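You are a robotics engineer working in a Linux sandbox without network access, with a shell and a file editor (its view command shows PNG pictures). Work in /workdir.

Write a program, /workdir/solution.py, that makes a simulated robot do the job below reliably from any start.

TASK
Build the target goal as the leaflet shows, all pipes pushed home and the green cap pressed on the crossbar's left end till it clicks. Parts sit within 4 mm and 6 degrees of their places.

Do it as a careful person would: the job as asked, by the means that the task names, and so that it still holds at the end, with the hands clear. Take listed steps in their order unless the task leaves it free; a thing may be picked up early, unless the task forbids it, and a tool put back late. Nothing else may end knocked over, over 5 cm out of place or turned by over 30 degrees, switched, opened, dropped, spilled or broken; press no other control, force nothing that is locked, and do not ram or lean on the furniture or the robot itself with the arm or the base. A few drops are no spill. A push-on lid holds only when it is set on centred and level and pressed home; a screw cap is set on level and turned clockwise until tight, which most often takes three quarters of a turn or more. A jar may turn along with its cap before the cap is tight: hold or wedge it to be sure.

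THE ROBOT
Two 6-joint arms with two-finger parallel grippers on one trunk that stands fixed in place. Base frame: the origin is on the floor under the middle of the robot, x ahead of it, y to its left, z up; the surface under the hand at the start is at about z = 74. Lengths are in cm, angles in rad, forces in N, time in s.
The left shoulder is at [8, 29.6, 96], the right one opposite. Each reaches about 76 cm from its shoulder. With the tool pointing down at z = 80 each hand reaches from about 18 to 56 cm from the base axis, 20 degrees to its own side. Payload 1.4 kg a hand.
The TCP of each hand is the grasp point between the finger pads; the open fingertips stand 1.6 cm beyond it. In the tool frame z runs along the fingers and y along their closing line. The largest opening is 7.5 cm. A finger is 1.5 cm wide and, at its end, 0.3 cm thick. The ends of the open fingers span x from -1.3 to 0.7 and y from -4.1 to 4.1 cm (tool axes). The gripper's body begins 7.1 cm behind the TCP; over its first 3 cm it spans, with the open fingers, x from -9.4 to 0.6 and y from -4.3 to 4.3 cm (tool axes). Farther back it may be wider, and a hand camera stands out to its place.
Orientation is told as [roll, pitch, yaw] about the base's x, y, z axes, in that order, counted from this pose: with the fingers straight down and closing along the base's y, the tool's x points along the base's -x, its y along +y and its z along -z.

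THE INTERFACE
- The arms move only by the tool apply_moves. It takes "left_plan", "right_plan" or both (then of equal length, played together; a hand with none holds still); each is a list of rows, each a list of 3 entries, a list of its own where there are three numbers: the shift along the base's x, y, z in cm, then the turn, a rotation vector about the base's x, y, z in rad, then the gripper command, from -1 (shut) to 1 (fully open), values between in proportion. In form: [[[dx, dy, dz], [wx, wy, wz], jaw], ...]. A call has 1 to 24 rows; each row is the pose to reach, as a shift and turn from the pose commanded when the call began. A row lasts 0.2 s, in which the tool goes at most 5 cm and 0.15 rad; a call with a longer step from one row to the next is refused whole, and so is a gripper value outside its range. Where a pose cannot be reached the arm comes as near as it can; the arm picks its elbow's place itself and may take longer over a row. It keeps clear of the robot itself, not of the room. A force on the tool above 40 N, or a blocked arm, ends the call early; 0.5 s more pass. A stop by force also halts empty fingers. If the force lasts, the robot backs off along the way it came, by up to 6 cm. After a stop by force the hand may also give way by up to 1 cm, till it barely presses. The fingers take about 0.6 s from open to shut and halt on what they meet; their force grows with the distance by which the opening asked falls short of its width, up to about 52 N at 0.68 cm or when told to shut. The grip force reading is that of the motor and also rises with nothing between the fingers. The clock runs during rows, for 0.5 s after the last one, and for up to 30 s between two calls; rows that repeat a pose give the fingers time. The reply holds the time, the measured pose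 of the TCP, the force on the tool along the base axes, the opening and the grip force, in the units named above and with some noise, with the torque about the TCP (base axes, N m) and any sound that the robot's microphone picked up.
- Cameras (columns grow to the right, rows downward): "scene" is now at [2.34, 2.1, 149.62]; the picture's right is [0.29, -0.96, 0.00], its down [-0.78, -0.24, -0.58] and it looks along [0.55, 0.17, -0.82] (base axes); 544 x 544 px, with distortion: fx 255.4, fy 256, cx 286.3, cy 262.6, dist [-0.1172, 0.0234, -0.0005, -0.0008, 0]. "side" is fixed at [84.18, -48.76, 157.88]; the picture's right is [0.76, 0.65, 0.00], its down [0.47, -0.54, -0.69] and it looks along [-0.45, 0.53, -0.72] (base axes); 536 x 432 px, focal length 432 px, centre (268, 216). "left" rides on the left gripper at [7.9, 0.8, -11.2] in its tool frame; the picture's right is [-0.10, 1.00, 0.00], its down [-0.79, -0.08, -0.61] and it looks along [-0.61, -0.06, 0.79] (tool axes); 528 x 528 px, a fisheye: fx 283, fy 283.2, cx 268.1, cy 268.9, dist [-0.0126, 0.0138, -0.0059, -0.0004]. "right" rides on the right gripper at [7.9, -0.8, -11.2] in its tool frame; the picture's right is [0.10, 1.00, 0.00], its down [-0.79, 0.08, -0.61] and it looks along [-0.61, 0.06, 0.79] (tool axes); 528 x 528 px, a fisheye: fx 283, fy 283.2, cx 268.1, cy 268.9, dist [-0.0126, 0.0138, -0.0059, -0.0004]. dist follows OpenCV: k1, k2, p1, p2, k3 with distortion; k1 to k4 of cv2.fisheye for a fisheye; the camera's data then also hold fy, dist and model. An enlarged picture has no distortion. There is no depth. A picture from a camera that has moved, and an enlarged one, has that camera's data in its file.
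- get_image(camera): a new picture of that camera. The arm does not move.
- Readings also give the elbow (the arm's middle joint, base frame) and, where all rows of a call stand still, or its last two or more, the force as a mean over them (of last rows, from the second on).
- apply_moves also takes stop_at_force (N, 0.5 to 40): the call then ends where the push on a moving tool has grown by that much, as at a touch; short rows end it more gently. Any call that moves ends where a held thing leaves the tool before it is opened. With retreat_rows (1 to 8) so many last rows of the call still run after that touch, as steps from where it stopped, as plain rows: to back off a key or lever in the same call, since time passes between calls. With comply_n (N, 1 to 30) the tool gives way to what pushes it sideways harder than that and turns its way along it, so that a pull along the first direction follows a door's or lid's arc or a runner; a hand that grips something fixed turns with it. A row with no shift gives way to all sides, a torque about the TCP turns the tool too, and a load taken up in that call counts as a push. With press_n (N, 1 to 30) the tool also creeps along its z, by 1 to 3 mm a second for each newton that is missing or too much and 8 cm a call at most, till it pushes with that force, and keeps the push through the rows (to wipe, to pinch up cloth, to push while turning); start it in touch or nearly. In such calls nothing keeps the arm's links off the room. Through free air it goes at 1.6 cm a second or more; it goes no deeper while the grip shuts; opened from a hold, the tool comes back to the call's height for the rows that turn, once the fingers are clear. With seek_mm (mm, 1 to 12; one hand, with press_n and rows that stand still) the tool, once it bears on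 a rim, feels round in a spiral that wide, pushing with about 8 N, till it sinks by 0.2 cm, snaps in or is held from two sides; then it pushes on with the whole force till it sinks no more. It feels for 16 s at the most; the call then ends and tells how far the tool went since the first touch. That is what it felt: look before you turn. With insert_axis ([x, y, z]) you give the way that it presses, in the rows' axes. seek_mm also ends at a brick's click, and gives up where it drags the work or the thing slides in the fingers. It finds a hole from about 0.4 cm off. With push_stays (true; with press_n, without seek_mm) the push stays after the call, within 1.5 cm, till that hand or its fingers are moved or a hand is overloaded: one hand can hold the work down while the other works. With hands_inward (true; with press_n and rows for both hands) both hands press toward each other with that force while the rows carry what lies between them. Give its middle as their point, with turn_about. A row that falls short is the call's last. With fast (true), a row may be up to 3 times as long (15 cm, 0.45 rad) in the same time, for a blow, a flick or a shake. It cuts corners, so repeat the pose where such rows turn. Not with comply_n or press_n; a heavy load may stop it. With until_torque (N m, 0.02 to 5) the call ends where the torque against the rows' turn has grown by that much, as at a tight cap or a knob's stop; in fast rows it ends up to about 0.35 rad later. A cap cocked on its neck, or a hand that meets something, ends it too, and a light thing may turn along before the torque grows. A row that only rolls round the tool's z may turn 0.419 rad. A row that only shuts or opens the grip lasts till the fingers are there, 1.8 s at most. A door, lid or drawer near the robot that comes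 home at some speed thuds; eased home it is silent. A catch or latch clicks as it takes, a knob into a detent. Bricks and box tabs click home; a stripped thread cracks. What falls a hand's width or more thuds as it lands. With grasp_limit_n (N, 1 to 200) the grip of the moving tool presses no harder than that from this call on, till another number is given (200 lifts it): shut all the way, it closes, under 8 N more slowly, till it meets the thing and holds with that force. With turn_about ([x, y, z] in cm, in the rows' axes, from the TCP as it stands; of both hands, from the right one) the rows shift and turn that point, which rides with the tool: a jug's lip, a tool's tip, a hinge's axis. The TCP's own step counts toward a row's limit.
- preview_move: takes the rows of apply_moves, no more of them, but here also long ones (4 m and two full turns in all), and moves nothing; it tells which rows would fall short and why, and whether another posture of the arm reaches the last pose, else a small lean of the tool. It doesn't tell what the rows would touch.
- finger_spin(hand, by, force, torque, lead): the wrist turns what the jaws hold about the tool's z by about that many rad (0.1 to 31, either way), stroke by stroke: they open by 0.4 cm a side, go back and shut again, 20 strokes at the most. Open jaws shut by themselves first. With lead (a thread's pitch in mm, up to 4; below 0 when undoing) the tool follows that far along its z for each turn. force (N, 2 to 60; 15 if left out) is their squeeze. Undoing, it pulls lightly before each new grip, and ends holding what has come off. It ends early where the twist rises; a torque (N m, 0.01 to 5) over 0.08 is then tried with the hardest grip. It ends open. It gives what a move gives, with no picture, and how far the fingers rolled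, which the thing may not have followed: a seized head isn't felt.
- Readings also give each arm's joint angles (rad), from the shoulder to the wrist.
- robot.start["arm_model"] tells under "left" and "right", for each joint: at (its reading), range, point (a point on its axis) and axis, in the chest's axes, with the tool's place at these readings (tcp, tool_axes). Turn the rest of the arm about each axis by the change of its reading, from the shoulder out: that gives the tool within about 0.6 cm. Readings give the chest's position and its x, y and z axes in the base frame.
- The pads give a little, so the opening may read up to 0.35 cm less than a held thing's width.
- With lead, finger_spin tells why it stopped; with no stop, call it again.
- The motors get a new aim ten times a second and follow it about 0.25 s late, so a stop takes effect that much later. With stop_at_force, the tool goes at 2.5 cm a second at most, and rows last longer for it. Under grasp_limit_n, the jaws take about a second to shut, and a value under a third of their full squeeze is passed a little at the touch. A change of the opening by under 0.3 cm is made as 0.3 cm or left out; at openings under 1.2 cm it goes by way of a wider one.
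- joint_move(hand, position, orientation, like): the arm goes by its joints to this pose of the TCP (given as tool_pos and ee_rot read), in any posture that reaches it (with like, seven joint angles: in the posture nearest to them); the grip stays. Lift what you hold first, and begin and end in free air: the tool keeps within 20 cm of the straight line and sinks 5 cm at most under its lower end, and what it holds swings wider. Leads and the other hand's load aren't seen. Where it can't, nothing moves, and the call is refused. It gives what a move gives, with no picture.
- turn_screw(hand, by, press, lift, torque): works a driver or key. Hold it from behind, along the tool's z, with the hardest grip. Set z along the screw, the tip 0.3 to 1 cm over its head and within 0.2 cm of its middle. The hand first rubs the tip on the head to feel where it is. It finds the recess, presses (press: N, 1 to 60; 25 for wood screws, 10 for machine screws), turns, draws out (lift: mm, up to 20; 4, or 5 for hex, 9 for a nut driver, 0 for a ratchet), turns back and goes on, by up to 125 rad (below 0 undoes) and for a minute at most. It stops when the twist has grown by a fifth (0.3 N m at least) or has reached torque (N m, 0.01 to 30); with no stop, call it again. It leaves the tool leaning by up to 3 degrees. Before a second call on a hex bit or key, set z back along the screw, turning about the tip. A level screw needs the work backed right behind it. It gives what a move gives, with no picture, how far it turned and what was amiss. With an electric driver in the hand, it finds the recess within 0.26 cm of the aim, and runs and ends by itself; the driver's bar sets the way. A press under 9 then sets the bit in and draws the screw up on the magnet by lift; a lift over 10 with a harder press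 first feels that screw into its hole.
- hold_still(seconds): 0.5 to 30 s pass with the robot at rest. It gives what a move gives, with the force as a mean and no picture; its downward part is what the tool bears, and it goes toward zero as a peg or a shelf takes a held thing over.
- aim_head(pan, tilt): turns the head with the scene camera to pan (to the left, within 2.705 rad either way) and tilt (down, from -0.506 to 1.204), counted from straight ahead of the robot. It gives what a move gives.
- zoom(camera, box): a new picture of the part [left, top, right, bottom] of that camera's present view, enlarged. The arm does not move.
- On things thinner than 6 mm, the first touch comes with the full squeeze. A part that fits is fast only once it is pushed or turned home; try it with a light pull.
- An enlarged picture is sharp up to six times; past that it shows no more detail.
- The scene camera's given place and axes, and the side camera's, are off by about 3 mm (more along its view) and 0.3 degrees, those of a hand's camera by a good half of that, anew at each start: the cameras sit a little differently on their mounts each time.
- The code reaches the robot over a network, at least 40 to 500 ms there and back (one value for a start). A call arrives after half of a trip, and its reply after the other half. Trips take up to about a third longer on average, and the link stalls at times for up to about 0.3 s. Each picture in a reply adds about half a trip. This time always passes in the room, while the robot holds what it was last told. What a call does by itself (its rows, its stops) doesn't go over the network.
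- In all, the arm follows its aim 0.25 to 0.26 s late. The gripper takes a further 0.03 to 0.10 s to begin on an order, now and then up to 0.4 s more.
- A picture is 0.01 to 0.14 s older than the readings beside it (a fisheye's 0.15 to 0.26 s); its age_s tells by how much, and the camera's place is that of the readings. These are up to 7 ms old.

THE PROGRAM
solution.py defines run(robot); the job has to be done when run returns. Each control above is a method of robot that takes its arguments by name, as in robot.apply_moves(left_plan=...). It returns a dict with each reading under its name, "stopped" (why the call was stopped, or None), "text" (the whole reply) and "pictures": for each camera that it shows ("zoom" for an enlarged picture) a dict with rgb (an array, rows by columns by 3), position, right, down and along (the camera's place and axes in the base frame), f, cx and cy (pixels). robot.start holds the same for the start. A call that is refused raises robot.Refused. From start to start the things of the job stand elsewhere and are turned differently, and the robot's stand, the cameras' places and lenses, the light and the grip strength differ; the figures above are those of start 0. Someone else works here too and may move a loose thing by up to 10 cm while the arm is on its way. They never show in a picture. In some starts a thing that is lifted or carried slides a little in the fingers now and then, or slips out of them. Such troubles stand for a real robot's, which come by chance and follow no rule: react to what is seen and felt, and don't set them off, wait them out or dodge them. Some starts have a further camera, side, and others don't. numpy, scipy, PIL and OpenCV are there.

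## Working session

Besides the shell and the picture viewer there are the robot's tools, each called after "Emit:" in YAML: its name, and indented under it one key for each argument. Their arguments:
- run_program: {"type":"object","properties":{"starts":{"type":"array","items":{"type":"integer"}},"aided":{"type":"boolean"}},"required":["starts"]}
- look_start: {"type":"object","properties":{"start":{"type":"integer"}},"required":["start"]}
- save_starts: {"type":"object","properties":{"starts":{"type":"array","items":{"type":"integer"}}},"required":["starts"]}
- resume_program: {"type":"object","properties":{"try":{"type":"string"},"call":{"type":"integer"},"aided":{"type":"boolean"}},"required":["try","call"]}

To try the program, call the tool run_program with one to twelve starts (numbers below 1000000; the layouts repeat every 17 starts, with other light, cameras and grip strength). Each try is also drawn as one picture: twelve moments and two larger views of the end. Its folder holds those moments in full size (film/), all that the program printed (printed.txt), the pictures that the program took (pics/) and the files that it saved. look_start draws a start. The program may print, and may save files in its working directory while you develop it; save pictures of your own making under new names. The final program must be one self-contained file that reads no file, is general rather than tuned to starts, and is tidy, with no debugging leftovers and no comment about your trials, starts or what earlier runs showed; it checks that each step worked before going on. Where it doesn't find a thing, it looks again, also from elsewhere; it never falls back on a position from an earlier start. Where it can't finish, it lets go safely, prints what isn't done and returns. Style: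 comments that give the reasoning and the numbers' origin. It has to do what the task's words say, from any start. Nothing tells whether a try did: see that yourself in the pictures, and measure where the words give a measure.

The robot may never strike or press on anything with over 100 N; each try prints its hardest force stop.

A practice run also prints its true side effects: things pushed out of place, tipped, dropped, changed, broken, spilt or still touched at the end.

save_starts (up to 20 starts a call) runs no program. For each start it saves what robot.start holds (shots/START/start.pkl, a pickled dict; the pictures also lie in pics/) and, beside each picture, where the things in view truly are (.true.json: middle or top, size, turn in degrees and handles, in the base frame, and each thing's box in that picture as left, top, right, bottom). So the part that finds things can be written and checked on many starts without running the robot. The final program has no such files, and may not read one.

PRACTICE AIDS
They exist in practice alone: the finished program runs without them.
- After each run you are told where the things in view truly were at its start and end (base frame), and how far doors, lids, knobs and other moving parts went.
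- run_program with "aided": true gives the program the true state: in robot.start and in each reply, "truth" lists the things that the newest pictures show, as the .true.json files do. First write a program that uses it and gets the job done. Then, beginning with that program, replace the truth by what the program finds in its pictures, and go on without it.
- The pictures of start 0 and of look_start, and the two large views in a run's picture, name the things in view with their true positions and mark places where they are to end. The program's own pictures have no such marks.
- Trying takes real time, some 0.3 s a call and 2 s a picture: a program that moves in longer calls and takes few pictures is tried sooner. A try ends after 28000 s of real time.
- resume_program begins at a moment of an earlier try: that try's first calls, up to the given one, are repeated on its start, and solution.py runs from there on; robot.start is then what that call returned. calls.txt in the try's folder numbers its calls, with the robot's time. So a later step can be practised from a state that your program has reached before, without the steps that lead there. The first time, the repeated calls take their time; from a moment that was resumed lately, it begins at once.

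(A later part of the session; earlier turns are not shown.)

```bash
cd /workdir; sed -n 1,340p src/80_job.py
```

```text
# ======================================================================================
# Handling the parts.
# ======================================================================================

TRIES = 8                    # for each step
FIRM, LIGHT = 32, 4          # N for push fits (they take up to about 25) and for loose ones


class Seat:
    """Where a part belongs. It goes in along its own -z and takes `force` N to go home.

    `mouths` lists for each opening or pipe end that it meets: the host, the point of the host,
    and the point of the part that arrives there when `depth` cm are still to go. `play` is how
    far off it may arrive. `halfway` is a seat on its way in, where it rests for a new grasp."""

    def __init__(self, frame, mouths, depth, force, play, axes=np.eye(3), hands=("left", "right"), halfway=None):
        self.frame, self.axes, self.hands, self.halfway = frame, axes, hands, halfway
        self.depth, self.force, self.play = depth, force, play
        self.hosts, self.points, tips = zip(*mouths)
        self.tips = np.array(tips, float)
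        self.entry = depth + np.ptp(self.tips[:, 2])     # the way to go at the very first mouth

    @property
    def mouths(self):
        return np.array([apply(host.pose, point) for host, point in zip(self.hosts, self.points)])

    @property
    def pose(self):
        R, mouths = self.frame.pose[:3, :3] @ self.axes, self.mouths
        R = rot(swing(R @ (self.tips[-1] - self.tips[0]), mouths[-1] - mouths[0])) @ R
        return pose(mouths.mean(axis=0), R) @ shift(-self.tips.mean(axis=0) - self.depth * Z)

    @property
    def lift(self):
        return self.pose[:3, 2] * (self.entry + 2.5)

    def offset(self, part):
        """The part's shift and turn from its place, in the seat's axes."""
        T = inv(self.pose) @ part.pose
        return T[:3, 3], swing(Z, T[:3, 2]) if part.round else rotvec(T[:3, :3])

    def height(self, part):
        return self.offset(part)[0][2]

    def engages(self, part, lead=-0.2):
        """Whether the part is past the first mouth, or less than `lead` short of it."""
        place, tilt = self.offset(part)
        return part.known and -2 < place[2] < self.entry + lead and norm(place[:2]) < 3 and norm(tilt) < 0.2

    def bears(self, part):
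        """Whether the part is in far enough to be let go; a push fit grips after about 0.5 cm."""
        enough = min(self.depth - 0.7, np.inf if self.force == FIRM else 1.5)
        return self.engages(part) and (self.halfway or self).height(part) < enough

    def tie(self, part):
        """Takes in that a fitted part runs through its mouths, and that a push fit keeps its depth."""
        ways, inside = self.pose[:3, :3].T, self.depth
        if self.force < FIRM:
            ways, inside = ways[:2], inside - self.height(part)
        for host, point, tip in zip(self.hosts, self.points, self.tips):
            for way in ways @ host.pose[:3, :3]:
                part.pin([tip + inside * Z], host, way, way @ point, self.play)

    def in_line(self, part, height, aside=(0, 0)):
        """The part's pose when it is lined up and has this far to go."""
        goal = self.pose @ shift((*aside, height))
        if part.round:
            goal[:3, :3] = rot(swing(part.pose[:3, 2], goal[:3, 2])) @ part.pose[:3, :3]
        return goal


class Worker(Planner):
    seat = None              # the one that is being filled
    trouble = None           # what went wrong in the last try

    def review(self, view):
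        """Checks in a view from the head that things are where they were."""
        for part, result in self.orient(view, self.known).items():
            if result.share <= FITS and part.parent is None and self.in_sight(view, part) > 0.6:
                if self.measure(part, ["scene"]).share <= FITS:
                    part.lose()

    def survey(self):
        """Looks over the whole table with the head's camera for whatever is missing."""
        for arm in self.arms:
            self.park(arm)
        tiles = [self.snap("scene", [(45, y, TRAY)], 35) for y in (38, 0, -38)]
        for view in tiles:
            self.review(view)
        if not self.leaflet.known:       # its drawings could be taken for parts
            self.search(self.leaflet, [self.snap("scene")], 0.5)
        self.search_all(self.pieces, tiles)

    def overlook(self, arm, point, avoid):
        """Looks at a stretch of the table from a hand, which also teaches the arm's errors."""
        if self.face(arm, point, avoid, lowest=89):
            self.orient(self.snap(arm.name), self.known)
            if not all(part.known for part in self.pieces):
                distance = norm(point - arm.camera.pose[:3, 3])
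                self.search_all(self.pieces, [self.snap(arm.name, [point], 0.48 * distance)])

    def find(self, parts):
        """Makes sure that these parts are known: looks from the head, then from the hands."""
        if not all(part.known for part in self.pieces):
            self.survey()
        spots = [np.array([x, y, TRAY]) for x in (30, 55) for y in (48, 24, 1, -1, -24, -48)]
        for part in parts:
            last = part.centre
            for spot in sorted(spots, key=lambda spot: norm(spot - last)):
                if not part.known:
                    arm = self.left if spot[1] > 0 else self.right
                    self.park(self.other(arm))
                    self.overlook(arm, spot, spot - self.scene.pose[:3, 3])
            if not part.known:
                raise Setback(f"the {part.name} is nowhere to be seen")

    def check_grip(self, arm):
        """Measures how a part sits in the fingers, between which it may have slid or swung."""
        if not arm.holds():
            raise Setback(f"the {arm.part.name} has slipped out")
        arm.part.unsettle(0.5)
        self.locate([self.snap(arm.name)], arm.part)

    def measure(self, part, cameras):
        """Looks at the whole of a part, and returns its Fit."""
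        part.unsettle(0.5)
        return self.locate([self.snap(name, apply(part.pose, part.skin), 3.5) for name in cameras], part)

    def tell_ends(self, cap, arm):
        """A cap's outline is the same either way round, but its bore is about half as bright as the
        rim around it, whereas its dome is nearly even."""
        view = self.snap(arm.name, [cap.centre], 5)
        sight = unit(apply(inv(cap.pose), view.eye) - cap.middle)
        dome_expected = sight[2] > 0
        rings = np.array([apply(cap.pose, dome_expected * CAP_HEIGHT * Z + r * ROUND[:, :3, 0]) for r in (0.85, 1.28)])
        seen = self.visible(arm.camera, rings[1], [cap])
        if abs(sight[2]) > 0.33 and seen.mean() > 0.5:
            darker = np.median(np.subtract(*sample(view.shades["black"], view.pixels(rings[:, seen]))))
            if (darker > 0.28) if dome_expected else (darker < 0.12):
                cap.relabel(cap.end_for_end)
                raise Setback(f"the {cap.name} is the other way round")

    def reach(self, arm, part, grasp):
        """Brings the open fingers around a part."""
        part.tried.append(grasp.tool)
        arm.jaw = min(grasp.width + FINGER_ROOM, FULL_OPENING)
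        self.travel(arm, arm.posture_for(backed(part.pose @ grasp.tool)))
        # Without the giver's view, an error between the hands would be taken for a shift in its fingers.
        cameras = [arm.name, part.holder.name] if part.holder else [arm.name]
        for attempt in range(5):
            result = self.measure(part, cameras[:1] if attempt else cameras)
            if result.share < ABSENT and not (attempt or part.parent):
                part.lose()
                raise Setback(f"the {part.name} is not where it was")
            if "cap" in part.name and part.was_lost and result.share > FITS:
                self.tell_ends(part, arm)
            tool = part.pose @ grasp.tool
            if part.parent is None:          # keep the fingertips off the table
                lowest = apply(tool, fingers_skin(round(arm.jaw, 1)))[:, 2].min()
                tool = shift(Z * max(self.floor(part) + 0.25 - lowest, 0)) @ tool
            distance, angle = gap(arm.hand.pose, tool)
            if distance < 0.12 + 0.06 * attempt and angle < 2 * DEG:
                return
            if distance * attempt > 2.4 and part.holder:     # one hand is only pushing the other away
                break
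            if not attempt and gap(arm.hand.pose, backed(tool))[0] > 0.5:
                self.glide(arm, backed(tool))
            self.glide(arm, tool, 1.0)
        if gap(arm.hand.pose, tool)[0] > 0.8:
            raise Setback(f"something keeps the fingers from the {part.name}")

    def close(self, arm, part, grasp):
        self.grip(arm, 0, part.kind.squeeze)
        arm.width, arm.anchor = grasp.width, arm.motors
        if not arm.holds():
            if part.hints:       # something else may have been taken for it
                part.lose()
            raise Setback(f"the fingers missed the {part.name}")
        part.attach(arm.hand)
        part.holder, arm.part = arm, part
        part.hints, part.refuted = [], []
        if part.fitted:          # the goal holds it, and the hand gives way
            part.loosen(0.1, 0)
            return
        # The closing fingers centre the part and square it up between their pads.
        part.loosen((0.05, 0.3, 0.05), np.array([2, 0.7, 2]) * DEG, arm.hand.pose)
        marks = apply(grasp.tool, [(0, 0, 0), (3, 0, 0), (0, 0, 3)])
        part.pin(marks * Z if part.round else marks, arm.hand, Y, 0, 0.06)
        part.as_grasped = part.value

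    def let_go(self, arm):
        """Opens the fingers and draws the hand back, as far as the joints allow."""
        part, arm.part = arm.part, None
        if part and part.holder is arm:
            part.holder = None
            part.attach(self.frame if part.fitted else None)
        self.grip(arm, arm.opening + FINGER_ROOM)
        ways = [backed(arm.hand.pose, share * STANDOFF) for share in (1, 0.75, 0.5)]
        self.glide(arm, max(ways, key=lambda T: min(arm.leeway(arm.posture_for(T)), 0.03)))

    def pick(self, part, arm, grasp, twin):
        self.park(self.other(arm))
        part.relabel(twin)
        self.reach(arm, part, grasp)
        self.close(arm, part, grasp)
        self.glide(arm, shift(self.lift(part)) @ arm.hand.pose, 0.8)
        self.check_grip(arm)

    def hand_over(self, part, posture, grasp, twin):
        giver, taker = part.holder, self.other(part.holder)
        self.park(taker)
        self.travel(giver, posture)
        part.relabel(twin)
        self.reach(taker, part, grasp)
        self.close(taker, part, grasp)
        self.let_go(giver)
        self.check_grip(taker)
        self.park(giver)

    def put(self, part, spot):
        arm = part.holder
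        self.travel(arm, arm.posture_for(shift(3 * Z) @ spot @ inv(part.value)))
        self.check_grip(arm)
        self.glide(arm, spot @ inv(part.value), 0.5)
        self.let_go(arm)

    def bring(self, part, seat):
        """Gets a part into a hand that can fit it."""
        for _ in range(8):
            action, *details = self.route(part, seat)
            if action == "fit":
                return part.relabel(inv(details[0]))
            {"pick": self.pick, "pass": self.hand_over, "put": self.put}[action](part, *details)
        raise Setback(f"no grasp of the {part.name} suits its place")

    def steer(self, part, goal, lever, slant):
        """Makes a small move of a held part. Each joint that moves adds its scatter, so only
        those are used that are worth it. A turn counts like the shift that it gives at `lever`;
        an error along the goal's z counts less, and `slant` skews that direction."""
        arm, T = part.holder, part.pose
        weights = np.diag([1, 1, 0.3, lever, lever, 0.5 if part.round else lever])
        weights[:2, 2] = -slant
        weights = weights @ np.kron(np.eye(2), goal[:3, :3].T)
        J = weights @ arm.twists(arm.q, T[:3, 3])
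        miss = weights @ np.r_[goal[:3, 3] - T[:3, 3], rotvec(goal[:3, :3] @ T[:3, :3].T)]
        options = []
        for used in itertools.product((0, 1), repeat=6):
            K = J * used
            step = np.linalg.solve(K.T @ K + 0.3 * np.eye(6), K.T @ miss)
            options.append((np.sum((miss - K @ step) ** 2) + np.sum((K * SCATTER) ** 2) / 2, tuple(step)))
        _, step = min(options[1:])
        step = np.clip(step, np.minimum(arm.low + 0.04 - arm.q, 0), np.maximum(arm.high - 0.04 - arm.q, 0))
        self.follow(arm, np.linspace(arm.q, arm.q + step, int(norm(step * LEVERS) / 0.4) + 2)[1:])

    def watch(self, part, seat, cameras):
        """Looks at a held part and the mouths of its seat; tells whether both were made out."""
        goal = [other for other in self.known if other.fitted]
        for other in goal[1:]:
            other.unsettle(0.3)
        stretch = np.outer((-2, np.clip(seat.height(part) - seat.depth + 1.5, 4, 7)), seat.pose[:3, 2])
        views = [self.snap(name, mouth + stretch, 2.5) for name, mouth in itertools.product(cameras, seat.mouths)]
        around = [item for view in views for item in self.orient(view, goal).items()]
        hosts = [item for item in around if item[0] in seat.hosts] or around     # the part may hide them
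        result = overall(self.refit(views, [part], part.unsettle).values())
        return result.points and result.share > FITS and any(seen.share > FITS for _, seen in hosts)

    @staticmethod
    def sweep(part, seat, force):
        """The bodies of an arm that has a part home, and where its command lies when it pushes.
        The robot refuses a command that would bring the arms together, even if it is only a push."""
        arm = part.holder
        home = arm.posture_for(seat.in_line(part, 0) @ inv(part.value))
        way, at = -seat.pose[:3, 2], seat.pose[:3, 3]
        strain = min(force, arm.strength(home, way, at)) * arm.strain(home, way, at)
        return [body for share in (0, 0.5, 1) for body in arm.bodies(home + share * strain)]

    def post_helper(self, part, seat, force):
        """Sends the other hand to watch the seat; returns the names of the cameras to use."""
        arm, helper, mouth = part.holder, self.other(part.holder), seat.mouths[0]
        if helper.part:
            return [arm.name, "scene"]
        if helper is self.right:
            mouth = seat.mouths[-1]
        # A hand doesn't see the far end of the crossbar that it holds.
        cameras = [arm.name, "scene"] if part.name == "crossbar" else [arm.name]
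        sights = [mouth - self.cameras[name].pose[:3, 3] for name in cameras]
        if not self.face(helper, mouth, sights, self.sweep(part, seat, force)):
            self.park(helper)
            return [arm.name, "scene"]
        self.orient(self.snap(helper.name), self.known)
        return cameras + [helper.name]

    def enter(self, part, seat, cameras):
        """Lines a held part up just short of a mouth and puts it in."""
        arm = part.holder
        lever = max(4.0, norm(seat.tips, axis=1).max())
        pokes = 0
        for attempt in range(16):
            if not self.watch(part, seat, cameras):
                part.rewind()
                if not self.watch(part, seat, cameras):
                    raise Setback(f"the {part.name} cannot be made out at its place")
            place, tilt = seat.offset(part)
            height = place[2] - seat.depth
            # A push fit takes only 0.1 to 0.4 cm freely.
            if height < (-0.1 if pokes > 1 and seat.force == FIRM else -0.2) and norm(place[:2]) < 0.3:
                return
            # The surest way in is an arc of one shoulder joint alone, aimed through the mouth,
            # unless the part already runs in another mouth.
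            arcs = arm.twists(arm.q, part.pose[:3, 3])[:3, :2].T @ seat.pose[:3, :3]
            arc = max(arcs, key=lambda way: abs(unit(way)[2]))
            slant = arc[:2] / arc[2] if norm(arc[:2]) < 0.8 * abs(arc[2]) and not seat.halfway else np.zeros(2)
            # If it keeps landing on the rim the pictures mislead, so it feels round in a spiral.
            aside = 0.08 * np.sqrt(max(pokes - 1, 0)) * rot(2.4 * pokes * Z)[:2, 0]
            misses = (place + np.cross(tilt, seat.tips))[:, :2] - slant * height - aside
            error = max(norm(misses, axis=1).max() / seat.play, norm(tilt) / (2 * DEG))
            ready = height < 0.8 and error < 1 + attempt / 8
            aim = -0.6 if ready else max(0.35, height / 3)
            self.steer(part, seat.in_line(part, seat.depth + aim, slant * aim + aside), lever, slant)
            pokes += ready
            if ready and seat.force and seat.height(part) > seat.depth - 0.4:
                self.press(part, seat, LIGHT)
        raise Setback(f"the {part.name} does not go in")

    def press(self, part, seat, force):
        """Leans on a held part with a force along its seat, and keeps it in line."""
        arm = part.holder
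        q = arm.posture_for(seat.in_line(part, seat.height(part)) @ inv(part.value))
        push, at = -force * seat.pose[:3, 2], part.pose[:3, 3]
        commands = {arm: arm.aim(arm.motors_for(q, arm.slack)) + arm.strain(q, push, at)}
        if backer := seat.hosts[0].holder:
            commands[backer] = backer.aim(backer.anchor) + backer.strain(backer.q, -push, at)
        self.send({a: [*np.linspace(a.command, goal, 4)[1:], goal, goal] for a, goal in commands.items()})

    def slide(self, part, seat, until):
        """Moves a loosely fitting part along its seat, a short way at a time, unless it is stopped."""
        for _ in range(14):
            goal = np.clip(until, seat.height(part) - 3, seat.height(part) + 3)
            self.glide(part.holder, seat.in_line(part, goal) @ inv(part.value), 0.6)
            if goal == until or abs(seat.height(part) - goal) > 1:
```

```bash
cd /workdir; sed -n 340,660p src/80_job.py
```

```text
            if goal == until or abs(seat.height(part) - goal) > 1:
                return

    def push_home(self, part, seat, least):
        """Raises the push whenever the part stops, till it stands at its full depth under well
        more than it took to move it, and eases off again."""
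        way, at = seat.pose[:3, 2], seat.pose[:3, 3]
        strength = min(arm.strength(arm.q, way, at) for arm in self.arms if arm.part)
        force, moved_at, most = 4, 4, min(seat.force, strength)
        for _ in range(30):
            before = seat.height(part)
            self.press(part, seat, force)
            # At full strength the links bend by about 1.3 cm, which the readings take for depth.
            to_go = seat.height(part) + 1.3 * force / strength
            if self.clicked:
                break
            if before - seat.height(part) > 0.5 and before > -0.3:
                moved_at = force
            elif force >= most or to_go < 0.3 and force >= max(moved_at + 8, least):
                break
            else:
                force = min(force + 4, most)
        self.press(part, seat, force / 4)
        self.press(part, seat, 0)

    def take_hold(self, part, arms, away, push, to_go=0.0):
        """Grips a part that is on the goal, ready to push it so far against the direction `away`."""
        obstacles, home = self.obstacles(skip=[part]), shift(-to_go * away) @ part.pose
        options = [(*self.stance(arm, part, grasp, home, (to_go + 0.5) * away, obstacles, 0, 0.07, push), arm, grasp)
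                   for arm in arms for grasp in self.useful_grasps(part)]
        # A grasp near the outer end leaves the most room, also for the other hand.
        _, twin, arm, grasp = min(options, key=lambda o: o[0] - 0.1 * apply(home, o[3].tool[:3, 3] * Z) @ away)
        if twin is None:
            raise Setback(f"no hand can hold the {part.name}")
        if not self.other(arm).part:
            self.park(self.other(arm))
        grasp = grasp._replace(tool=twin @ grasp.tool)
        self.reach(arm, part, grasp)
        self.close(arm, part, grasp)

    def inspect(self, part, seat, cameras):
        """Checks that a part that has been let go sits in its place, well within 4 mm and 6 degrees."""
        # Its end was hard to see between the fingers, so its depth is measured anew.
        part.loosen((0.1, 0.1, 0.3 + abs(seat.height(part)) / 2), 1 * DEG, seat.pose)
        if self.measure(part, cameras).share < ABSENT:
            part.lose()
            raise Setback(f"the {part.name} is not where it was put")
        place, tilt = seat.offset(part)
        # A target that has tipped against the side of its slot is worth one more try.
        most_tilt = 2.7 if "target" in part.name and not self.setbacks else 5
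        if place[2] > 0.25 or norm(place[:2]) > 0.45 or norm(tilt) > most_tilt * DEG:
            raise Setback(f"the {part.name} is not home")

    def insert(self, part, seat):
        """Takes a part from wherever it is, perhaps half way in, as far into a seat as it goes freely.
        Returns the names of the cameras that show it there."""
        axis, host = seat.pose[:3, 2], seat.hosts[0]
        if not seat.engages(part):
            self.bring(part, seat)
        elif not part.holder:
            hands = [arm for arm in self.arms if arm.name in seat.hands]
            self.take_hold(part, hands, axis, seat.force, max(seat.height(part), 0))
        arm = part.holder
        if not seat.engages(part):
            if not host.holder:
                self.park(self.other(arm))
            # In a new posture the hand may be 2 cm off, so it stops farther out if it can.
            tool = shift(seat.lift) @ seat.pose @ inv(part.value)
            far, near = arm.posture_for(shift(1.5 * axis) @ tool), arm.posture_for(tool)
            self.travel(arm, far if arm.leeway(far) > 0.05 else near)
        # The crossbar slides freely in the tees, so the other hand holds it against the cap.
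        if host.name == "crossbar" and not host.holder:
            self.take_hold(host, [self.other(arm)], -axis, seat.force)
        for other in self.known:
            if other.parent is self.frame:
                other.unsettle()
        self.check_grip(arm)
        cameras = self.post_helper(part, seat, LIGHT)
        if seat.height(part) > seat.depth - 0.2:
            self.enter(part, seat, cameras)
        if seat.force < FIRM:
            self.slide(part, seat, 0)
        return cameras

    def install(self, part, seat):
        """Takes a part all the way home, and checks that it stays there."""
        if seat.halfway and not seat.engages(part):
            self.insert(part, seat.halfway)
            if not seat.bears(part):
                raise Setback(f"the {part.name} sticks")
            self.let_go(part.holder)
        cameras = self.insert(part, seat)
        arm, helper, host = part.holder, self.other(part.holder), seat.hosts[0]
        if self.clearance(helper, helper.q[None], helper.jaw, self.sweep(part, seat, seat.force))[0, 0] < 1.8:
            cameras = self.post_helper(part, seat, seat.force)
        if seat.force:
            self.push_home(part, seat, FIRM if host.holder or self.setbacks else 0)
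        arm.hand.loosen(0.1, 0.3 * DEG)
        self.measure(part, cameras)
        if not seat.bears(part) or host.holder and not self.clicked:
            raise Setback(f"the {part.name} does not go home")
        self.let_go(arm)
        self.inspect(part, seat, cameras)
        part.fitted, part.seat = True, seat
        part.attach(self.frame)
        if host.holder:
            self.let_go(host.holder)

    def lean(self, top):
        """How far the part on top of a post is from standing over the post's socket."""
        place = apply(inv(self.frame.pose), top.centre) - 0.06 * X     # it looks that much farther back than it is
        return self.frame.pose[:3, :2] @ (place[:2] - np.sign(place[:2]) * (HALF_DEPTH, HALF_WIDTH))

    def gauge(self, arms=()):
        """Measures the whole goal anew. The head sees it from the front. Each of these hands first
        goes to see it from its own side, and from far enough to see a post from top to bottom."""
        goal, middle = [part for part in self.known if part.fitted], self.frame.centre + 8 * Z
        flanks = {arm: apply(self.frame.pose, (-2, arm.side * HALF_WIDTH, 12)) for arm in self.arms}
        for arm in arms:
            if self.face(arm, flanks[arm], self.frame.pose[:3, 0], lowest=84, nearest=30):
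                self.orient(self.snap(arm.name), self.known)
        for part in goal[1:]:
            part.loosen((0.1, 0.1, 0.02), 1 * DEG, shift((*part.centre[:2], TABLE + SOCKET_FLOOR)))
        for part in goal[1:]:
            part.seat.tie(part)
        self.orient(self.snap("scene", [middle], 20), goal)
        for arm in self.arms:
            arm.hand.loosen(0.2, 0.5 * DEG)      # an arm bends when it pulls
            self.orient(self.snap(arm.name, [flanks[arm]], 13), goal)

    def ease(self, top):
        """Sets a post upright by a pull that grows till it moves. It also bears down on the post,
        or else the light goal would slide or tip first."""
        self.take_hold(top, self.arms, Z, push=0)
        top.attach(self.frame)
        arm, pull, frame_at = top.holder, np.zeros(3), self.frame.centre

        def strain():
            self.send({arm: [arm.aim(arm.anchor) + arm.strain(arm.q, pull - 6 * Z, top.centre)] * 2})

        strain()
        self.gauge([self.other(arm)])
        for _ in range(8):
            if norm(self.lean(top)) < 0.1 or norm(pull) > 10 or norm(self.frame.centre - frame_at) > 0.5:
                break
            # The readings tell when to pause. Play and bending show in them too, so the cameras decide.
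            upright = arm.hand.pose[:3, 3] - self.lean(top)
            for _ in range(8):
                to_go = (upright - arm.hand.pose[:3, 3]) * (1, 1, 0)
                if norm(to_go) > 0.05:
                    pull += 0.3 * unit(to_go)
                    strain()
            self.gauge()
        self.let_go(arm)

    def straighten(self):
        """A post can lean by 3 degrees in its socket and stays as it was last pushed, which may take
        its top over 4 mm from its place. Setting one right may move another, so all are checked again."""
        self.gauge(self.arms)
        top = max(self.fitted("black cap") + self.fitted("tee"), key=lambda top: norm(self.lean(top)))
        if norm(self.lean(top)) > 0.16 + 0.02 * self.setbacks:
            self.ease(top)
            raise Setback(f"the post under a {top.name} may still lean")

    def withdraw(self, part, seat):
        """Draws a held part back from a seat that it didn't go into, as far as the arm can."""
        if self.measure(part, [part.holder.name, "scene"]).share < ABSENT:
            part.rewind()
            self.measure(part, [part.holder.name, "scene"])
        with contextlib.suppress(Setback):
            self.slide(part, seat, seat.entry + 2.5)
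        if "cap" in part.name and part.was_lost:     # its ends look alike, so it may be the other one
            part.relabel(part.end_for_end)

    def recover(self):
        """After a setback: notes what has slipped out, and gets both arms free to move."""
        seat = self.seat
        for arm in self.arms:
            if arm.part:
                self.grip(arm, 0, arm.part.kind.squeeze)      # this also ends any push
        for arm in self.arms:
            part = arm.part
            if part and part.holder is arm and not part.fitted:
                if not arm.holds():
                    part.lose()
                    part.hints.append(seat.pose)
                elif not seat.bears(part):
                    if seat.engages(part, 2):
                        self.withdraw(part, seat)
                    continue
            if arm.jaw == 0:
                self.let_go(arm)

    def persist(self, action, *details):
        """Carries out one step, trying again after each setback; tells whether it worked."""
        self.clicked = False
        for self.setbacks in range(TRIES):
            try:
                if self.trouble:
                    self.recover()
                action(*details)
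                self.trouble = None
                return True
            except (Setback, self.robot.Refused, ValueError) as trouble:     # the last from a degenerate fit
                self.trouble = str(trouble) or "a call was refused"
        print("A step keeps failing:", self.trouble)
        return False

    def add(self, name, seat):
        """Looks whether things have been moved, and fits the nearest part of that name."""
        self.seat = seat
        like = [part for part in self.parts if part.name == name and not part.fitted]
        self.review(self.snap("scene", [part.centre for part in self.pieces], 10))
        self.find([self.frame] + like)
        self.install(min(like, key=lambda part: (not part.holder, norm(part.centre - seat.mouths[0]))), seat)

    def prepare(self):
        """Finds all parts, and lets each hand see them from two sides."""
        self.read(self.robot.aim_head(pan=0.0, tilt=1.0))
        self.snap("scene")
        self.find(self.pieces)
        for arm in self.arms:
            self.orient(self.snap(arm.name), self.known)
            for aside, avoid in ((0, X), (27, Y)):
                self.overlook(arm, self.frame.centre + arm.side * aside * Y + 3 * Z, avoid)
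            self.park(arm)
        self.find(self.pieces)

    def fitted(self, name):
        """The parts of that name on the goal, from left to right."""
        return sorted((p for p in self.parts if p.name == name and p.fitted), key=lambda p: -p.centre[1])

    def steps(self):
        """The leaflet's steps in order: yields a part's name and its seat."""
        frame, fitted, origin = self.frame, self.fitted, np.zeros(3)

        def sockets(name, x):
            for y in (HALF_WIDTH, -HALF_WIDTH):
                yield name, Seat(frame, [(frame, (x, y, SOCKET_TOP), origin)], SOCKET_TOP - SOCKET_FLOOR, FIRM, 0.08)

        def posts(name, host, length, depth, force, play):
            for pipe in fitted(host):
                yield name, Seat(frame, [(pipe, length * Z, origin)], depth, force, play)

        yield from sockets("short pipe", HALF_DEPTH)
        tops = [(pipe, SHORT * Z, y * Y) for pipe, y in zip(fitted("short pipe"), (HALF_WIDTH, -HALF_WIDTH))]
        yield "net", Seat(frame, tops, SOCKET_FLOOR + SHORT - SOCKET_TOP, LIGHT, 0.12)
        yield from posts("black cap", "short pipe", SHORT, CAP_DEPTH, FIRM, 0.08)
        # The tall target goes in last, as it would be in the way of the hand.
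        for colour, y in (("yellow", SLOT_PITCH), ("orange", -SLOT_PITCH), ("blue", 0)):
            yield colour + " target", Seat(frame, [(frame, (SLOT_X, y, SLOT_TOP), origin)], SLOT_TOP - PLATE, 8, 0.06)
        yield from sockets("long pipe", -HALF_DEPTH)
        yield from posts("pad", "long pipe", LONG, SOCKET_FLOOR + LONG - SOCKET_TOP, LIGHT, 0.12)
        yield from posts("tee", "long pipe", LONG, TEE_DEPTH, FIRM, 0.08)
        # No one grasp spans the crossbar's whole way, so it is let go where it balances in the right tee.
        # It is never pushed, as that would tip the posts.
        (left, right), mouth, along = fitted("tee"), (0, -TEE_HALF, TEE_AXIS), rot(X * np.pi / 2)
        halfway = Seat(frame, [(right, mouth, origin)], BAR_BALANCE + TEE_HALF, 0, 0.12, along, ["right"])
        barrels = [(left, mouth, origin), (right, mouth, 2 * HALF_WIDTH * Z)]
        yield "crossbar", Seat(frame, barrels, BAR_SHAFT - 2 * HALF_WIDTH, 0, 0.12, along, ["right"], halfway)
        free_end = (fitted("crossbar")[0], origin, origin)
        yield "green cap", Seat(frame, [free_end], CAP_DEPTH, FIRM, 0.08, along.T, ["left"])

    def assemble(self):
        """Carries out all steps, and tells whether they worked. A black cap that has been moved in
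        among the targets may be out of reach till they are gone; nothing is built on it, so it can wait."""
        put_off = []
        for name, seat in self.steps():
            if not self.persist(self.add, name, seat):
                if name != "black cap" or any(arm.part for arm in self.arms):
                    return False
                put_off.append((name, seat))
        return all(self.persist(self.add, *step) for step in put_off)

    def set_down(self, part):
        """Lays a held part on a free spot of the table, if need be just as it hangs in the hand."""
        arm, obstacles = part.holder, self.obstacles(skip=[part])
        held = Grasp(inv(part.value), arm.width, 0)
        hanging = [pose(R=tool_axes(0, pitch)) @ part.value for pitch in (0, 0.5)]
        self.park(self.other(arm))
        for rest in part.kind.rests + hanging:
            for spot in self.free_spots(part, rest):
                _, twin = self.stance(arm, part, held, spot, 3 * Z, obstacles, TABLE, 0.07)
                if twin is not None:
                    return self.put(part, spot @ twin)
        raise Setback(f"no place to set the {part.name} down")

    def stand_back(self):
        """Empties both hands and draws them back."""
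        for arm in self.arms:
            if arm.part:
                self.set_down(arm.part)
        for arm in self.arms:
            self.park(arm)

    def missing(self):
        """The names of the parts that were never fitted, or that the head no longer sees on the goal."""
        view = self.snap("scene", [self.frame.centre + 8 * Z], 22)
        results = self.orient(view, self.known)
        gone = [part for part, result in results.items() if result.share < ABSENT and self.in_sight(view, part) > 0.6]
        return [part.name for part in self.pieces if not part.fitted or part in gone]


def run(robot):
    worker = Worker(robot)
    done = worker.persist(worker.prepare) and worker.assemble() and worker.persist(worker.straighten)
    if not worker.persist(worker.stand_back):
        print("The hands may not be clear.")
    if missing := worker.missing():
        print("Not fitted:", ", ".join(missing))
    elif done:
        print("The goal is built, and the green cap has clicked.")
```

```bash
cd /workdir; cat src/20_parts.py; cat dry.py
```

```text
# ======================================================================================
# The kit. Sizes are measured from enlarged pictures. Each part has its origin in the
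# middle of its underside as it is fitted, with z up, y to the left and x to the back.
# ======================================================================================

TABLE = 74.0                 # height of the table top, from the robot's description
TRAY = 74.6                  # floor of the two trays
CRADLE = 76.83               # axis of a pipe on its cradles
PIPE, PIPE_BORE = 1.065, 0.78         # radii of half-inch pipe
FITTING, FITTING_BORE = 1.415, 1.18   # radii of sockets, caps and the tees' stems
HALF_WIDTH, HALF_DEPTH = 12.5, 6.0    # from the frame's middle to its four sockets
SOCKET_TOP, SOCKET_FLOOR = 5.86, 2.87
PLATE = 0.35                 # top of the frame's green plate
SLOT_X, SLOT_PITCH, SLOT_TOP = -0.5, 6.8, 2.15
SHORT, LONG = 12.97, 16.97   # lengths of the pipes
BAR_SHAFT, BAR = 31.3, 33.35  # the crossbar up to its collar, and with it
BAR_BALANCE = 17.5           # the collar draws its centre of mass off the middle
CAP_HEIGHT, CAP_DEPTH = 2.0, 1.8
NET_HEIGHT, PAD_HEIGHT = 8.0, 10.97
TEE_AXIS, TEE_HALF, TEE_DEPTH = 3.88, 2.19, 2.4
DISC = 2.7                   # radius of a target
TARGET_HEIGHT = {"yellow": 7.7, "blue": 11.7, "orange": 7.7}   # leaflet, left to right


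def frame_shape():
    w, d, h, stub = HALF_WIDTH, HALF_DEPTH, FITTING, 3.4
    solids = [box((-7.2, d), (-w, w), (0, PLATE), "green"),
              Tube((d, stub - w, h), (d, w - stub, h), PIPE, "white", ends=(False, False))]
    for side in (1, -1):
        y = side * w
        solids += [Tube((stub - d, y, h), (d - stub, y, h), PIPE, "white", ends=(False, False)),
                   Tube((d, y, h), (d, y - side * stub, h), FITTING, "white", ends=(False, True))]
        for x in (d, -d):
            end = x - np.sign(x) * stub
            solids += [Tube((x, y, 0), (x, y, SOCKET_TOP), FITTING, "white", FITTING_BORE),
                       Tube((x, y, 0.1), (x, y, SOCKET_FLOOR), FITTING - 0.1),
                       Tube((x, y, h), (end, y, h), FITTING, "white", ends=(False, True))]
    for y in (SLOT_PITCH, 0, -SLOT_PITCH):
        for dx, dy in ((0.83, 1.13), (0.44, 0.74)):      # the block, and the slot in it
            solids.append(box((SLOT_X - dx, SLOT_X + dx), (y - dy, y + dy), (PLATE, SLOT_TOP), "black"))
    return solids


def pipe_shape(length):
    return [Tube((0, 0, 0), (0, 0, length), PIPE, "white", PIPE_BORE)]


def bar_shape():
    """The crossbar runs along its z from the free end to the collar."""
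    return [Tube((0, 0, 0), (0, 0, BAR_SHAFT), PIPE, "white", PIPE_BORE, (True, False)),
            Tube((0, 0, BAR_SHAFT), (0, 0, BAR), FITTING, "white")]


def cap_shape(colour):
    """The low dome on top has no edge of its own, so the model ends at the shoulder."""
    return [Tube((0, 0, 0), (0, 0, CAP_HEIGHT), FITTING, colour)]


def pad_shape():
    return [Tube((0, 0, 0), (0, 0, PAD_HEIGHT), 1.99, "red", 1.33)]


def tee_shape():
    return [Tube((0, 0, 0), (0, 0, TEE_AXIS - 1.1), FITTING, "white", FITTING_BORE, (True, False)),
            Tube((0, -TEE_HALF, TEE_AXIS), (0, TEE_HALF, TEE_AXIS), 1.47, "white", 1.28)]


def net_shape():
    rail = (1.42 - HALF_WIDTH, HALF_WIDTH - 1.42)
    sleeves = [Tube((0, y, 0), (0, y, NET_HEIGHT), 1.46, "black", 1.29) for y in (HALF_WIDTH, -HALF_WIDTH)]
    rails = [box((-0.25, 0.25), rail, zs, "black") for zs in ((0, 0.8), (NET_HEIGHT - 0.8, NET_HEIGHT))]
    return sleeves + rails + [box((-0.05, 0.05), rail, (0.8, NET_HEIGHT - 0.8))]


def target_shape(colour):
    """A disc with a white ring on each face, on a stem with a tapered tip."""
    middle = TARGET_HEIGHT[colour] - DISC
    stem = box((-0.4, 0.4), (-0.7, 0.7), (0.26, middle - DISC + 0.1)).corners
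    tip = itertools.product((-0.27, 0.27), (-0.57, 0.57), [0])
    return [Tube((-0.4, 0, middle), (0.4, 0, middle), DISC, colour, chamfer=0.1),
            Tube((-0.43, 0, middle), (0.43, 0, middle), 1.76, "white", 1.1),
            Hull([*tip, *stem, middle * Z], colour)]


def leaflet_shape():
    """An A3 sheet that leans back by 30 degrees."""
    sheet = box((0, 0.2), (-21, 21), (0, 29.7)).corners
    return [Hull(apply(turn(Y * 30 * DEG), sheet), "white")]


@functools.cache
def cradle_shape():
    return [box((-0.9, 0.9), ys, (TRAY, top))
            for ys, top in (((-2.3, 2.3), 75.7), ((1.2, 2.1), 77.1), ((-2.1, -1.2), 77.1))]


@functools.cache
def holder_shape():
    return [box((-0.9, 0.9), (-1.2, 1.2), (TABLE, 76.6))]


def palm_shape(lens):
    """The gripper without fingers, in its tool frame: slide, motor, plug, stalk and camera."""
    back = apply(lens, -2.3 * Z)
    return [box((-9.4, 0.6), (-4.3, 4.3), (-9.3, -7.1)), Tube((-4.4, 0, -9.3), (-4.4, 0, -19.5), 3.0),
            box((-9.4, -7), (-1.5, 1.5), (-12.5, -9.3)),
            Tube((-1.4, 0, -12.5), back, 0.7), Tube(apply(lens, -0.4 * Z), back, 1.45)]


@functools.lru_cache
def fingers_shape(opening):
    outline = [(0.6, 0, 1.5), (0.6, 0.3, 1.5), (-0.4, 0, 1.6), (-0.4, 0.3, 1.6),
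               (-1.5, 0, -7.1), (0.4, 2.6, -6.1), (0.4, 2.6, -7.1),
               (-7.4, 0, -6.1), (-7.4, 0, -7.1), (-8.4, 2.6, -6.1), (-8.4, 2.6, -7.1)]
    return [Hull([(x, side * (opening / 2 + y), z) for x, y, z in outline]) for side in (1, -1)]


# The tool's pose in a part's frame, the part's width there, and how little it is liked.
Grasp = namedtuple("Grasp", "tool width cost")
# What like parts share: their solids, the turns that leave them looking the same, their
# grasps, the ways that they can rest (first as they are laid out) and the squeeze in N.
Kind = namedtuple("Kind", "solids twins grasps rests squeeze")

UPRIGHT, LYING, SIDEWAYS, UPSIDE_DOWN = (turn(v * np.pi) for v in (0 * Z, Y / 2, X / 2, Y))
ROUND = pose(R=spin(Z, np.arange(0, 360, 15) * DEG))
TWO_WAYS = ROUND[::12]


def grasps(width, heights, pitches, yaws=(0,), bite=0.0, cost=0.0, on=np.eye(4)):
    """Grasps on the z axis of a part, or of a frame `on` it; the axis passes `bite` beyond the TCP."""
    return [Grasp(on @ pose(Z * height, tool_axes(yaw * DEG, pitch * DEG)) @ shift((0.2, 0, -bite)),
                  width, cost + (pitch / 120) ** 2)
            for height, pitch, yaw in itertools.product(heights, pitches, yaws)]


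def either_end(length):
    return np.concatenate([ROUND, ROUND @ turn(Y * np.pi, Z * length / 2)])


def pipe_kind(length):
    heights = np.linspace(length / 2, length - 1.7, 3)
    return Kind(pipe_shape(length), either_end(length),
                grasps(2 * PIPE, heights, range(-90, 91, 15)), [LYING, UPRIGHT], 200)


def cap_kind(colour):
    held = grasps(2 * FITTING, [1.25], range(-90, 91, 15), bite=0.75)
    # At full stretch a shallower hold gains reach, but leaves less for the cap to slide.
    for bite, cost in ((0.75, 0.3), (0.97, 0.8), (1.2, 2.2)):
        held += grasps(2 * FITTING, [1.5], (37, 42, 46, 49, 51, 53, 55), bite=bite, cost=cost)
    from_below = grasps(2 * FITTING, [1.0], range(120, 241, 30), bite=0.9, cost=1)
    return Kind(cap_shape(colour), ROUND, held + from_below, [UPRIGHT, LYING, UPSIDE_DOWN], 200)


def target_kind(colour):
    middle = TARGET_HEIGHT[colour] - DISC
    by_rim = grasps(2 * DISC, [middle], (-15, 0, 15, 30, 37, 45, 52))
    for roll in (-40, -20, 20, 40):
        by_rim += grasps(2 * DISC, [middle], (15, 30, 42), cost=abs(roll) / 50, on=turn(X * roll * DEG, middle * Z))
    by_faces = grasps(0.8, [middle + 1], range(-75, 76, 25), [90], cost=1.5)
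    from_flat = grasps(2 * DISC, [middle], (-90, -60, 75, 90, 120), bite=1.3, cost=1)
    return Kind(target_shape(colour), TWO_WAYS, by_rim + by_faces + from_flat, [UPRIGHT, LYING], 200)


def tee_kind():
    by_ends = grasps(2 * TEE_HALF, [TEE_AXIS], range(-90, 121, 15), bite=-0.1)
    across = grasps(2.94, [TEE_AXIS], range(-90, 91, 15), [90])
    for y, roll in itertools.product((-1.7, 1.7), (-20, 20)):        # aslant, beside the stem
        across += grasps(2.94, [0], (0, 30), [90], bite=0.9, cost=2.5, on=pose((0, y, TEE_AXIS), rot(Y * roll * DEG)))
    by_stem = grasps(2 * FITTING, [1.3], (60, 90, 120, 150), range(0, 180, 30), bite=0.8, cost=1)
    return Kind(tee_shape(), TWO_WAYS, by_ends + across + by_stem, [UPRIGHT, LYING, SIDEWAYS], 200)


def net_kind():
    on_sleeve = grasps(2.92, (4.0, 6.0), range(15, 91, 15), range(30, 151, 15), bite=0.3, on=shift(-HALF_WIDTH * Y))
    return Kind(net_shape(), TWO_WAYS, on_sleeve, [UPRIGHT, LYING], 200)


def kit():
    """The names and kinds of all things, those first that are the hardest to mistake."""
    bar = Kind(bar_shape(), ROUND,
               grasps(2 * FITTING, [BAR - 0.8], range(-90, 91, 15), bite=0.7)
               + grasps(2 * PIPE, (14, 17, 23, 26), (-120, -105, -90, -60, -45, 45, 60, 75, 90, 105, 120)),
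               [LYING], 200)
    pad = Kind(pad_shape(), either_end(PAD_HEIGHT),
               grasps(3.98, (5.5, 7.5, 9.5), range(-90, 91, 15)), [UPRIGHT, LYING], 15)
    return [("leaflet", Kind(leaflet_shape(), ROUND[:1], [], [UPRIGHT], 0)),
            ("frame", Kind(frame_shape(), ROUND[:1], [], [UPRIGHT], 0)),
            ("net", net_kind()), *[(colour + " target", target_kind(colour)) for colour in TARGET_HEIGHT],
            *[("pad", pad)] * 2, *[("short pipe", pipe_kind(SHORT))] * 2, ("crossbar", bar),
            *[("long pipe", pipe_kind(LONG))] * 2, *[("tee", tee_kind())] * 2,
            ("green cap", cap_kind("green")), *[("black cap", cap_kind("black"))] * 2]


"""kinematic dry run of the planner on true layouts"""
from dev import *
GREEN=[(57,-11),(63,-27),(53.5,-26),(59,-32.5),(52,-32),(50.5,-33),(60,-30),(76.5,-33),(68,-30.5),(64,-33),(61,-26),(54.5,-27),(67,-15.5),(50.5,-26),(67,-20),(57,-32.5),(63,-28)]
NAMES={'goal frame':'frame','post pad':'pad','tee fitting':'tee','slip cap':'black cap','net panel':'net'}
ONLY=eval(os.environ.get("ONLY","()"))
class R:
    class Refused(Exception): pass
class Dry(Worker):
    def setq(s,arm,q): arm.read({arm.name+'_joint angles':np.insert(q,2,0),arm.name+'_opening':arm.opening,arm.name+'_force':[0,0,0]}); arm.command=arm.motors
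    def follow(s,arm,post):
        post=np.atleast_2d(post); s.rows+=len(post)
        if os.environ.get('P') and arm.part and 'cap' in arm.part.name and len(post)>8:
            T=arm.tool_at(post); s.note('\n     %s n%d peril %.0f '%(arm.name,len(post),peril(T).sum())+' '.join('%d,%d,%d'%tuple(p) for p in T[np.linspace(0,len(T)-1,8).astype(int),:3,3])+'\n')
        s.setq(arm,post[-1])
    def send(s,*a,**k): pass
    def grip(s,arm,opening,squeeze=200): arm.jaw=min(opening,7.5); arm.opening=arm.jaw or s.w
    def close(s,arm,part,grasp): s.w=grasp.width-.1; Worker.close(s,arm,part,grasp)
    def snap(s,*a): return None
    def orient(s,*a): return {}
    def locate(s,*a): return Fit(1,1,100)
    def review(s,v): pass
    def watch(s,*a): return True
    def enter(s,part,seat,cameras): s.glide(part.holder,seat.in_line(part,seat.depth-.5)@inv(part.value))
    def push_home(s,part,seat,least):
        s.glide(part.holder,seat.in_line(part,0)@inv(part.value))
        s.clicked=True
        st=min(a.strength(a.q,seat.pose[:3,2],seat.pose[:3,3]) for a in s.arms if a.part)
        if st<min(seat.force,28): s.note('%dN'%st)
        if b:=seat.hosts[0].holder:
            a=part.holder; res=[]
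            for F in (16,24,32):
                push,at=-F*seat.pose[:3,2],part.pose[:3,3]
                qa,qb=a.q+a.strain(a.q,push,at),b.q+b.strain(b.q,-push,at)
                res.append(round(float(s.clearance(a,qa[None],3,b.bodies(qb))[0,0]),1))
            s.note('GAP%s lee%.2f/%.2f zl%s zr%s'%(res,a.leeway(qa),b.leeway(qb),a.hand.pose[:3,2].round(1),b.hand.pose[:3,2].round(1)))
    def note(s,t): s.out.append(t)
    def route(s,part,seat,*a):
        t=time.time(); r=Worker.route(s,part,seat,*a)
        if a: s.note("TIGHT"); return r
        s.note(r[0]+(r[1].name[0].upper() if r[0]=='pick' else '')+('(%.0fs)'%(time.time()-t) if time.time()-t>3 else '')+(gname(r[2]) if s.verbose and r[0] in('pick','pass') else '')); return r
    def post_helper(s,part,seat,force):
        t=time.time(); r=Worker.post_helper(s,part,seat,force)
        h=s.other(part.holder); m=seat.mouths[-1 if h is s.right else 0]; d=m-(s.scene if h.name not in r else h.camera).pose[:3,3]
        if len(r)==3: s.note('[s%d a%d]'%(np.degrees(np.arccos(abs(unit(d*(1,0,1))@unit((m-s.scene.pose[:3,3])*(1,0,1))))),np.degrees(np.arcsin(unit(d)@seat.pose[:3,2]))))
        s.note(('NO' if h.name not in r else '')+'%d/%d'%(norm(d),np.degrees(np.arccos(abs(unit(d)@unit(m-part.holder.camera.pose[:3,3])))))+('(%ds)'%(time.time()-t) if time.time()-t>3 else ''))
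        return r
def make(n,verbose=bool(os.environ.get('V'))):
    r=R(); r.start=pickle.load(open(f'shots/{n}/start.pkl','rb')); job=Dry(r); job.rows=0; job.out=[]; job.verbose=verbose
    for a in job.arms: a.value=a.value*0
    L={}
    for f in glob.glob(f'shots/{n}/pics/*.true.json'):
        for t in json.load(open(f))['things']: L[(t['name'],tuple(t['centre']))]=t
    def put(name,T):
        p=[p for p in job.parts if p.name==name and not p.known][0]; p.place(T); p.known=True; job.note_support(p); job.wall=max(job.wall,p.centre[1]+11)
    for t in L.values():
        c=np.array(t['centre']);Rz=rot(Z*(t['yaw']+90)*DEG)
        put(NAMES.get(t['name'],t['name']),pose(c,Rz@rot(-Y*90*DEG))@shift(-Z*t['size'][2]/2) if t['tilt']>45 else pose((c[0],c[1],t['foot_top_z'][0]),Rz))
    put('green cap',shift((*GREEN[n],74)))
    f=job.frame.pose[:3,3]; put('leaflet',shift((f[0]+(14 if n==15 else 18),f[1],74)))
    for a in job.arms: job.setq(a,PARKED)
    return job
def go(job,n,hook=None):
    res=[]
    for i,(name,seat) in enumerate(job.steps()):
        job.out=[]; t=time.time()
        like=[p for p in job.parts if p.name==name and not p.fitted]
        part=min(like,key=lambda p:norm(p.centre-seat.mouths[0]))
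        if hook: hook(job,i,part,seat)
        if ONLY and i not in ONLY: part.place(seat.pose); part.fitted=True; part.attach(job.frame); continue
        try: job.install(part,seat)
        except Setback as e:
            job.note('!!!! %s'%e)
            for a in job.arms: a.part=None; a.jaw=a.opening=4; job.setq(a,PARKED)
            for p in job.parts: p.holder=None
            part.place(seat.pose); part.fitted=True; part.attach(job.frame)
        res.append('%d%s:'%(i,name[0])+' '.join(job.out).replace('pickL fit','L').replace('pickR fit','R'))
    print(n,' | '.join(res),flush=True)
if __name__=='__main__':
    for n in sys.argv[1:]: go(make(int(n)),int(n))
def upto(n,k,verbose=False):
    job=make(n,verbose)
    for i,(name,seat) in enumerate(job.steps()):
        part=min([p for p in job.parts if p.name==name and not p.fitted],key=lambda p:norm(p.centre-seat.mouths[0]))
        if i==k: return job,part,seat
        part.place(seat.pose); part.fitted=True; part.attach(job.frame)
```

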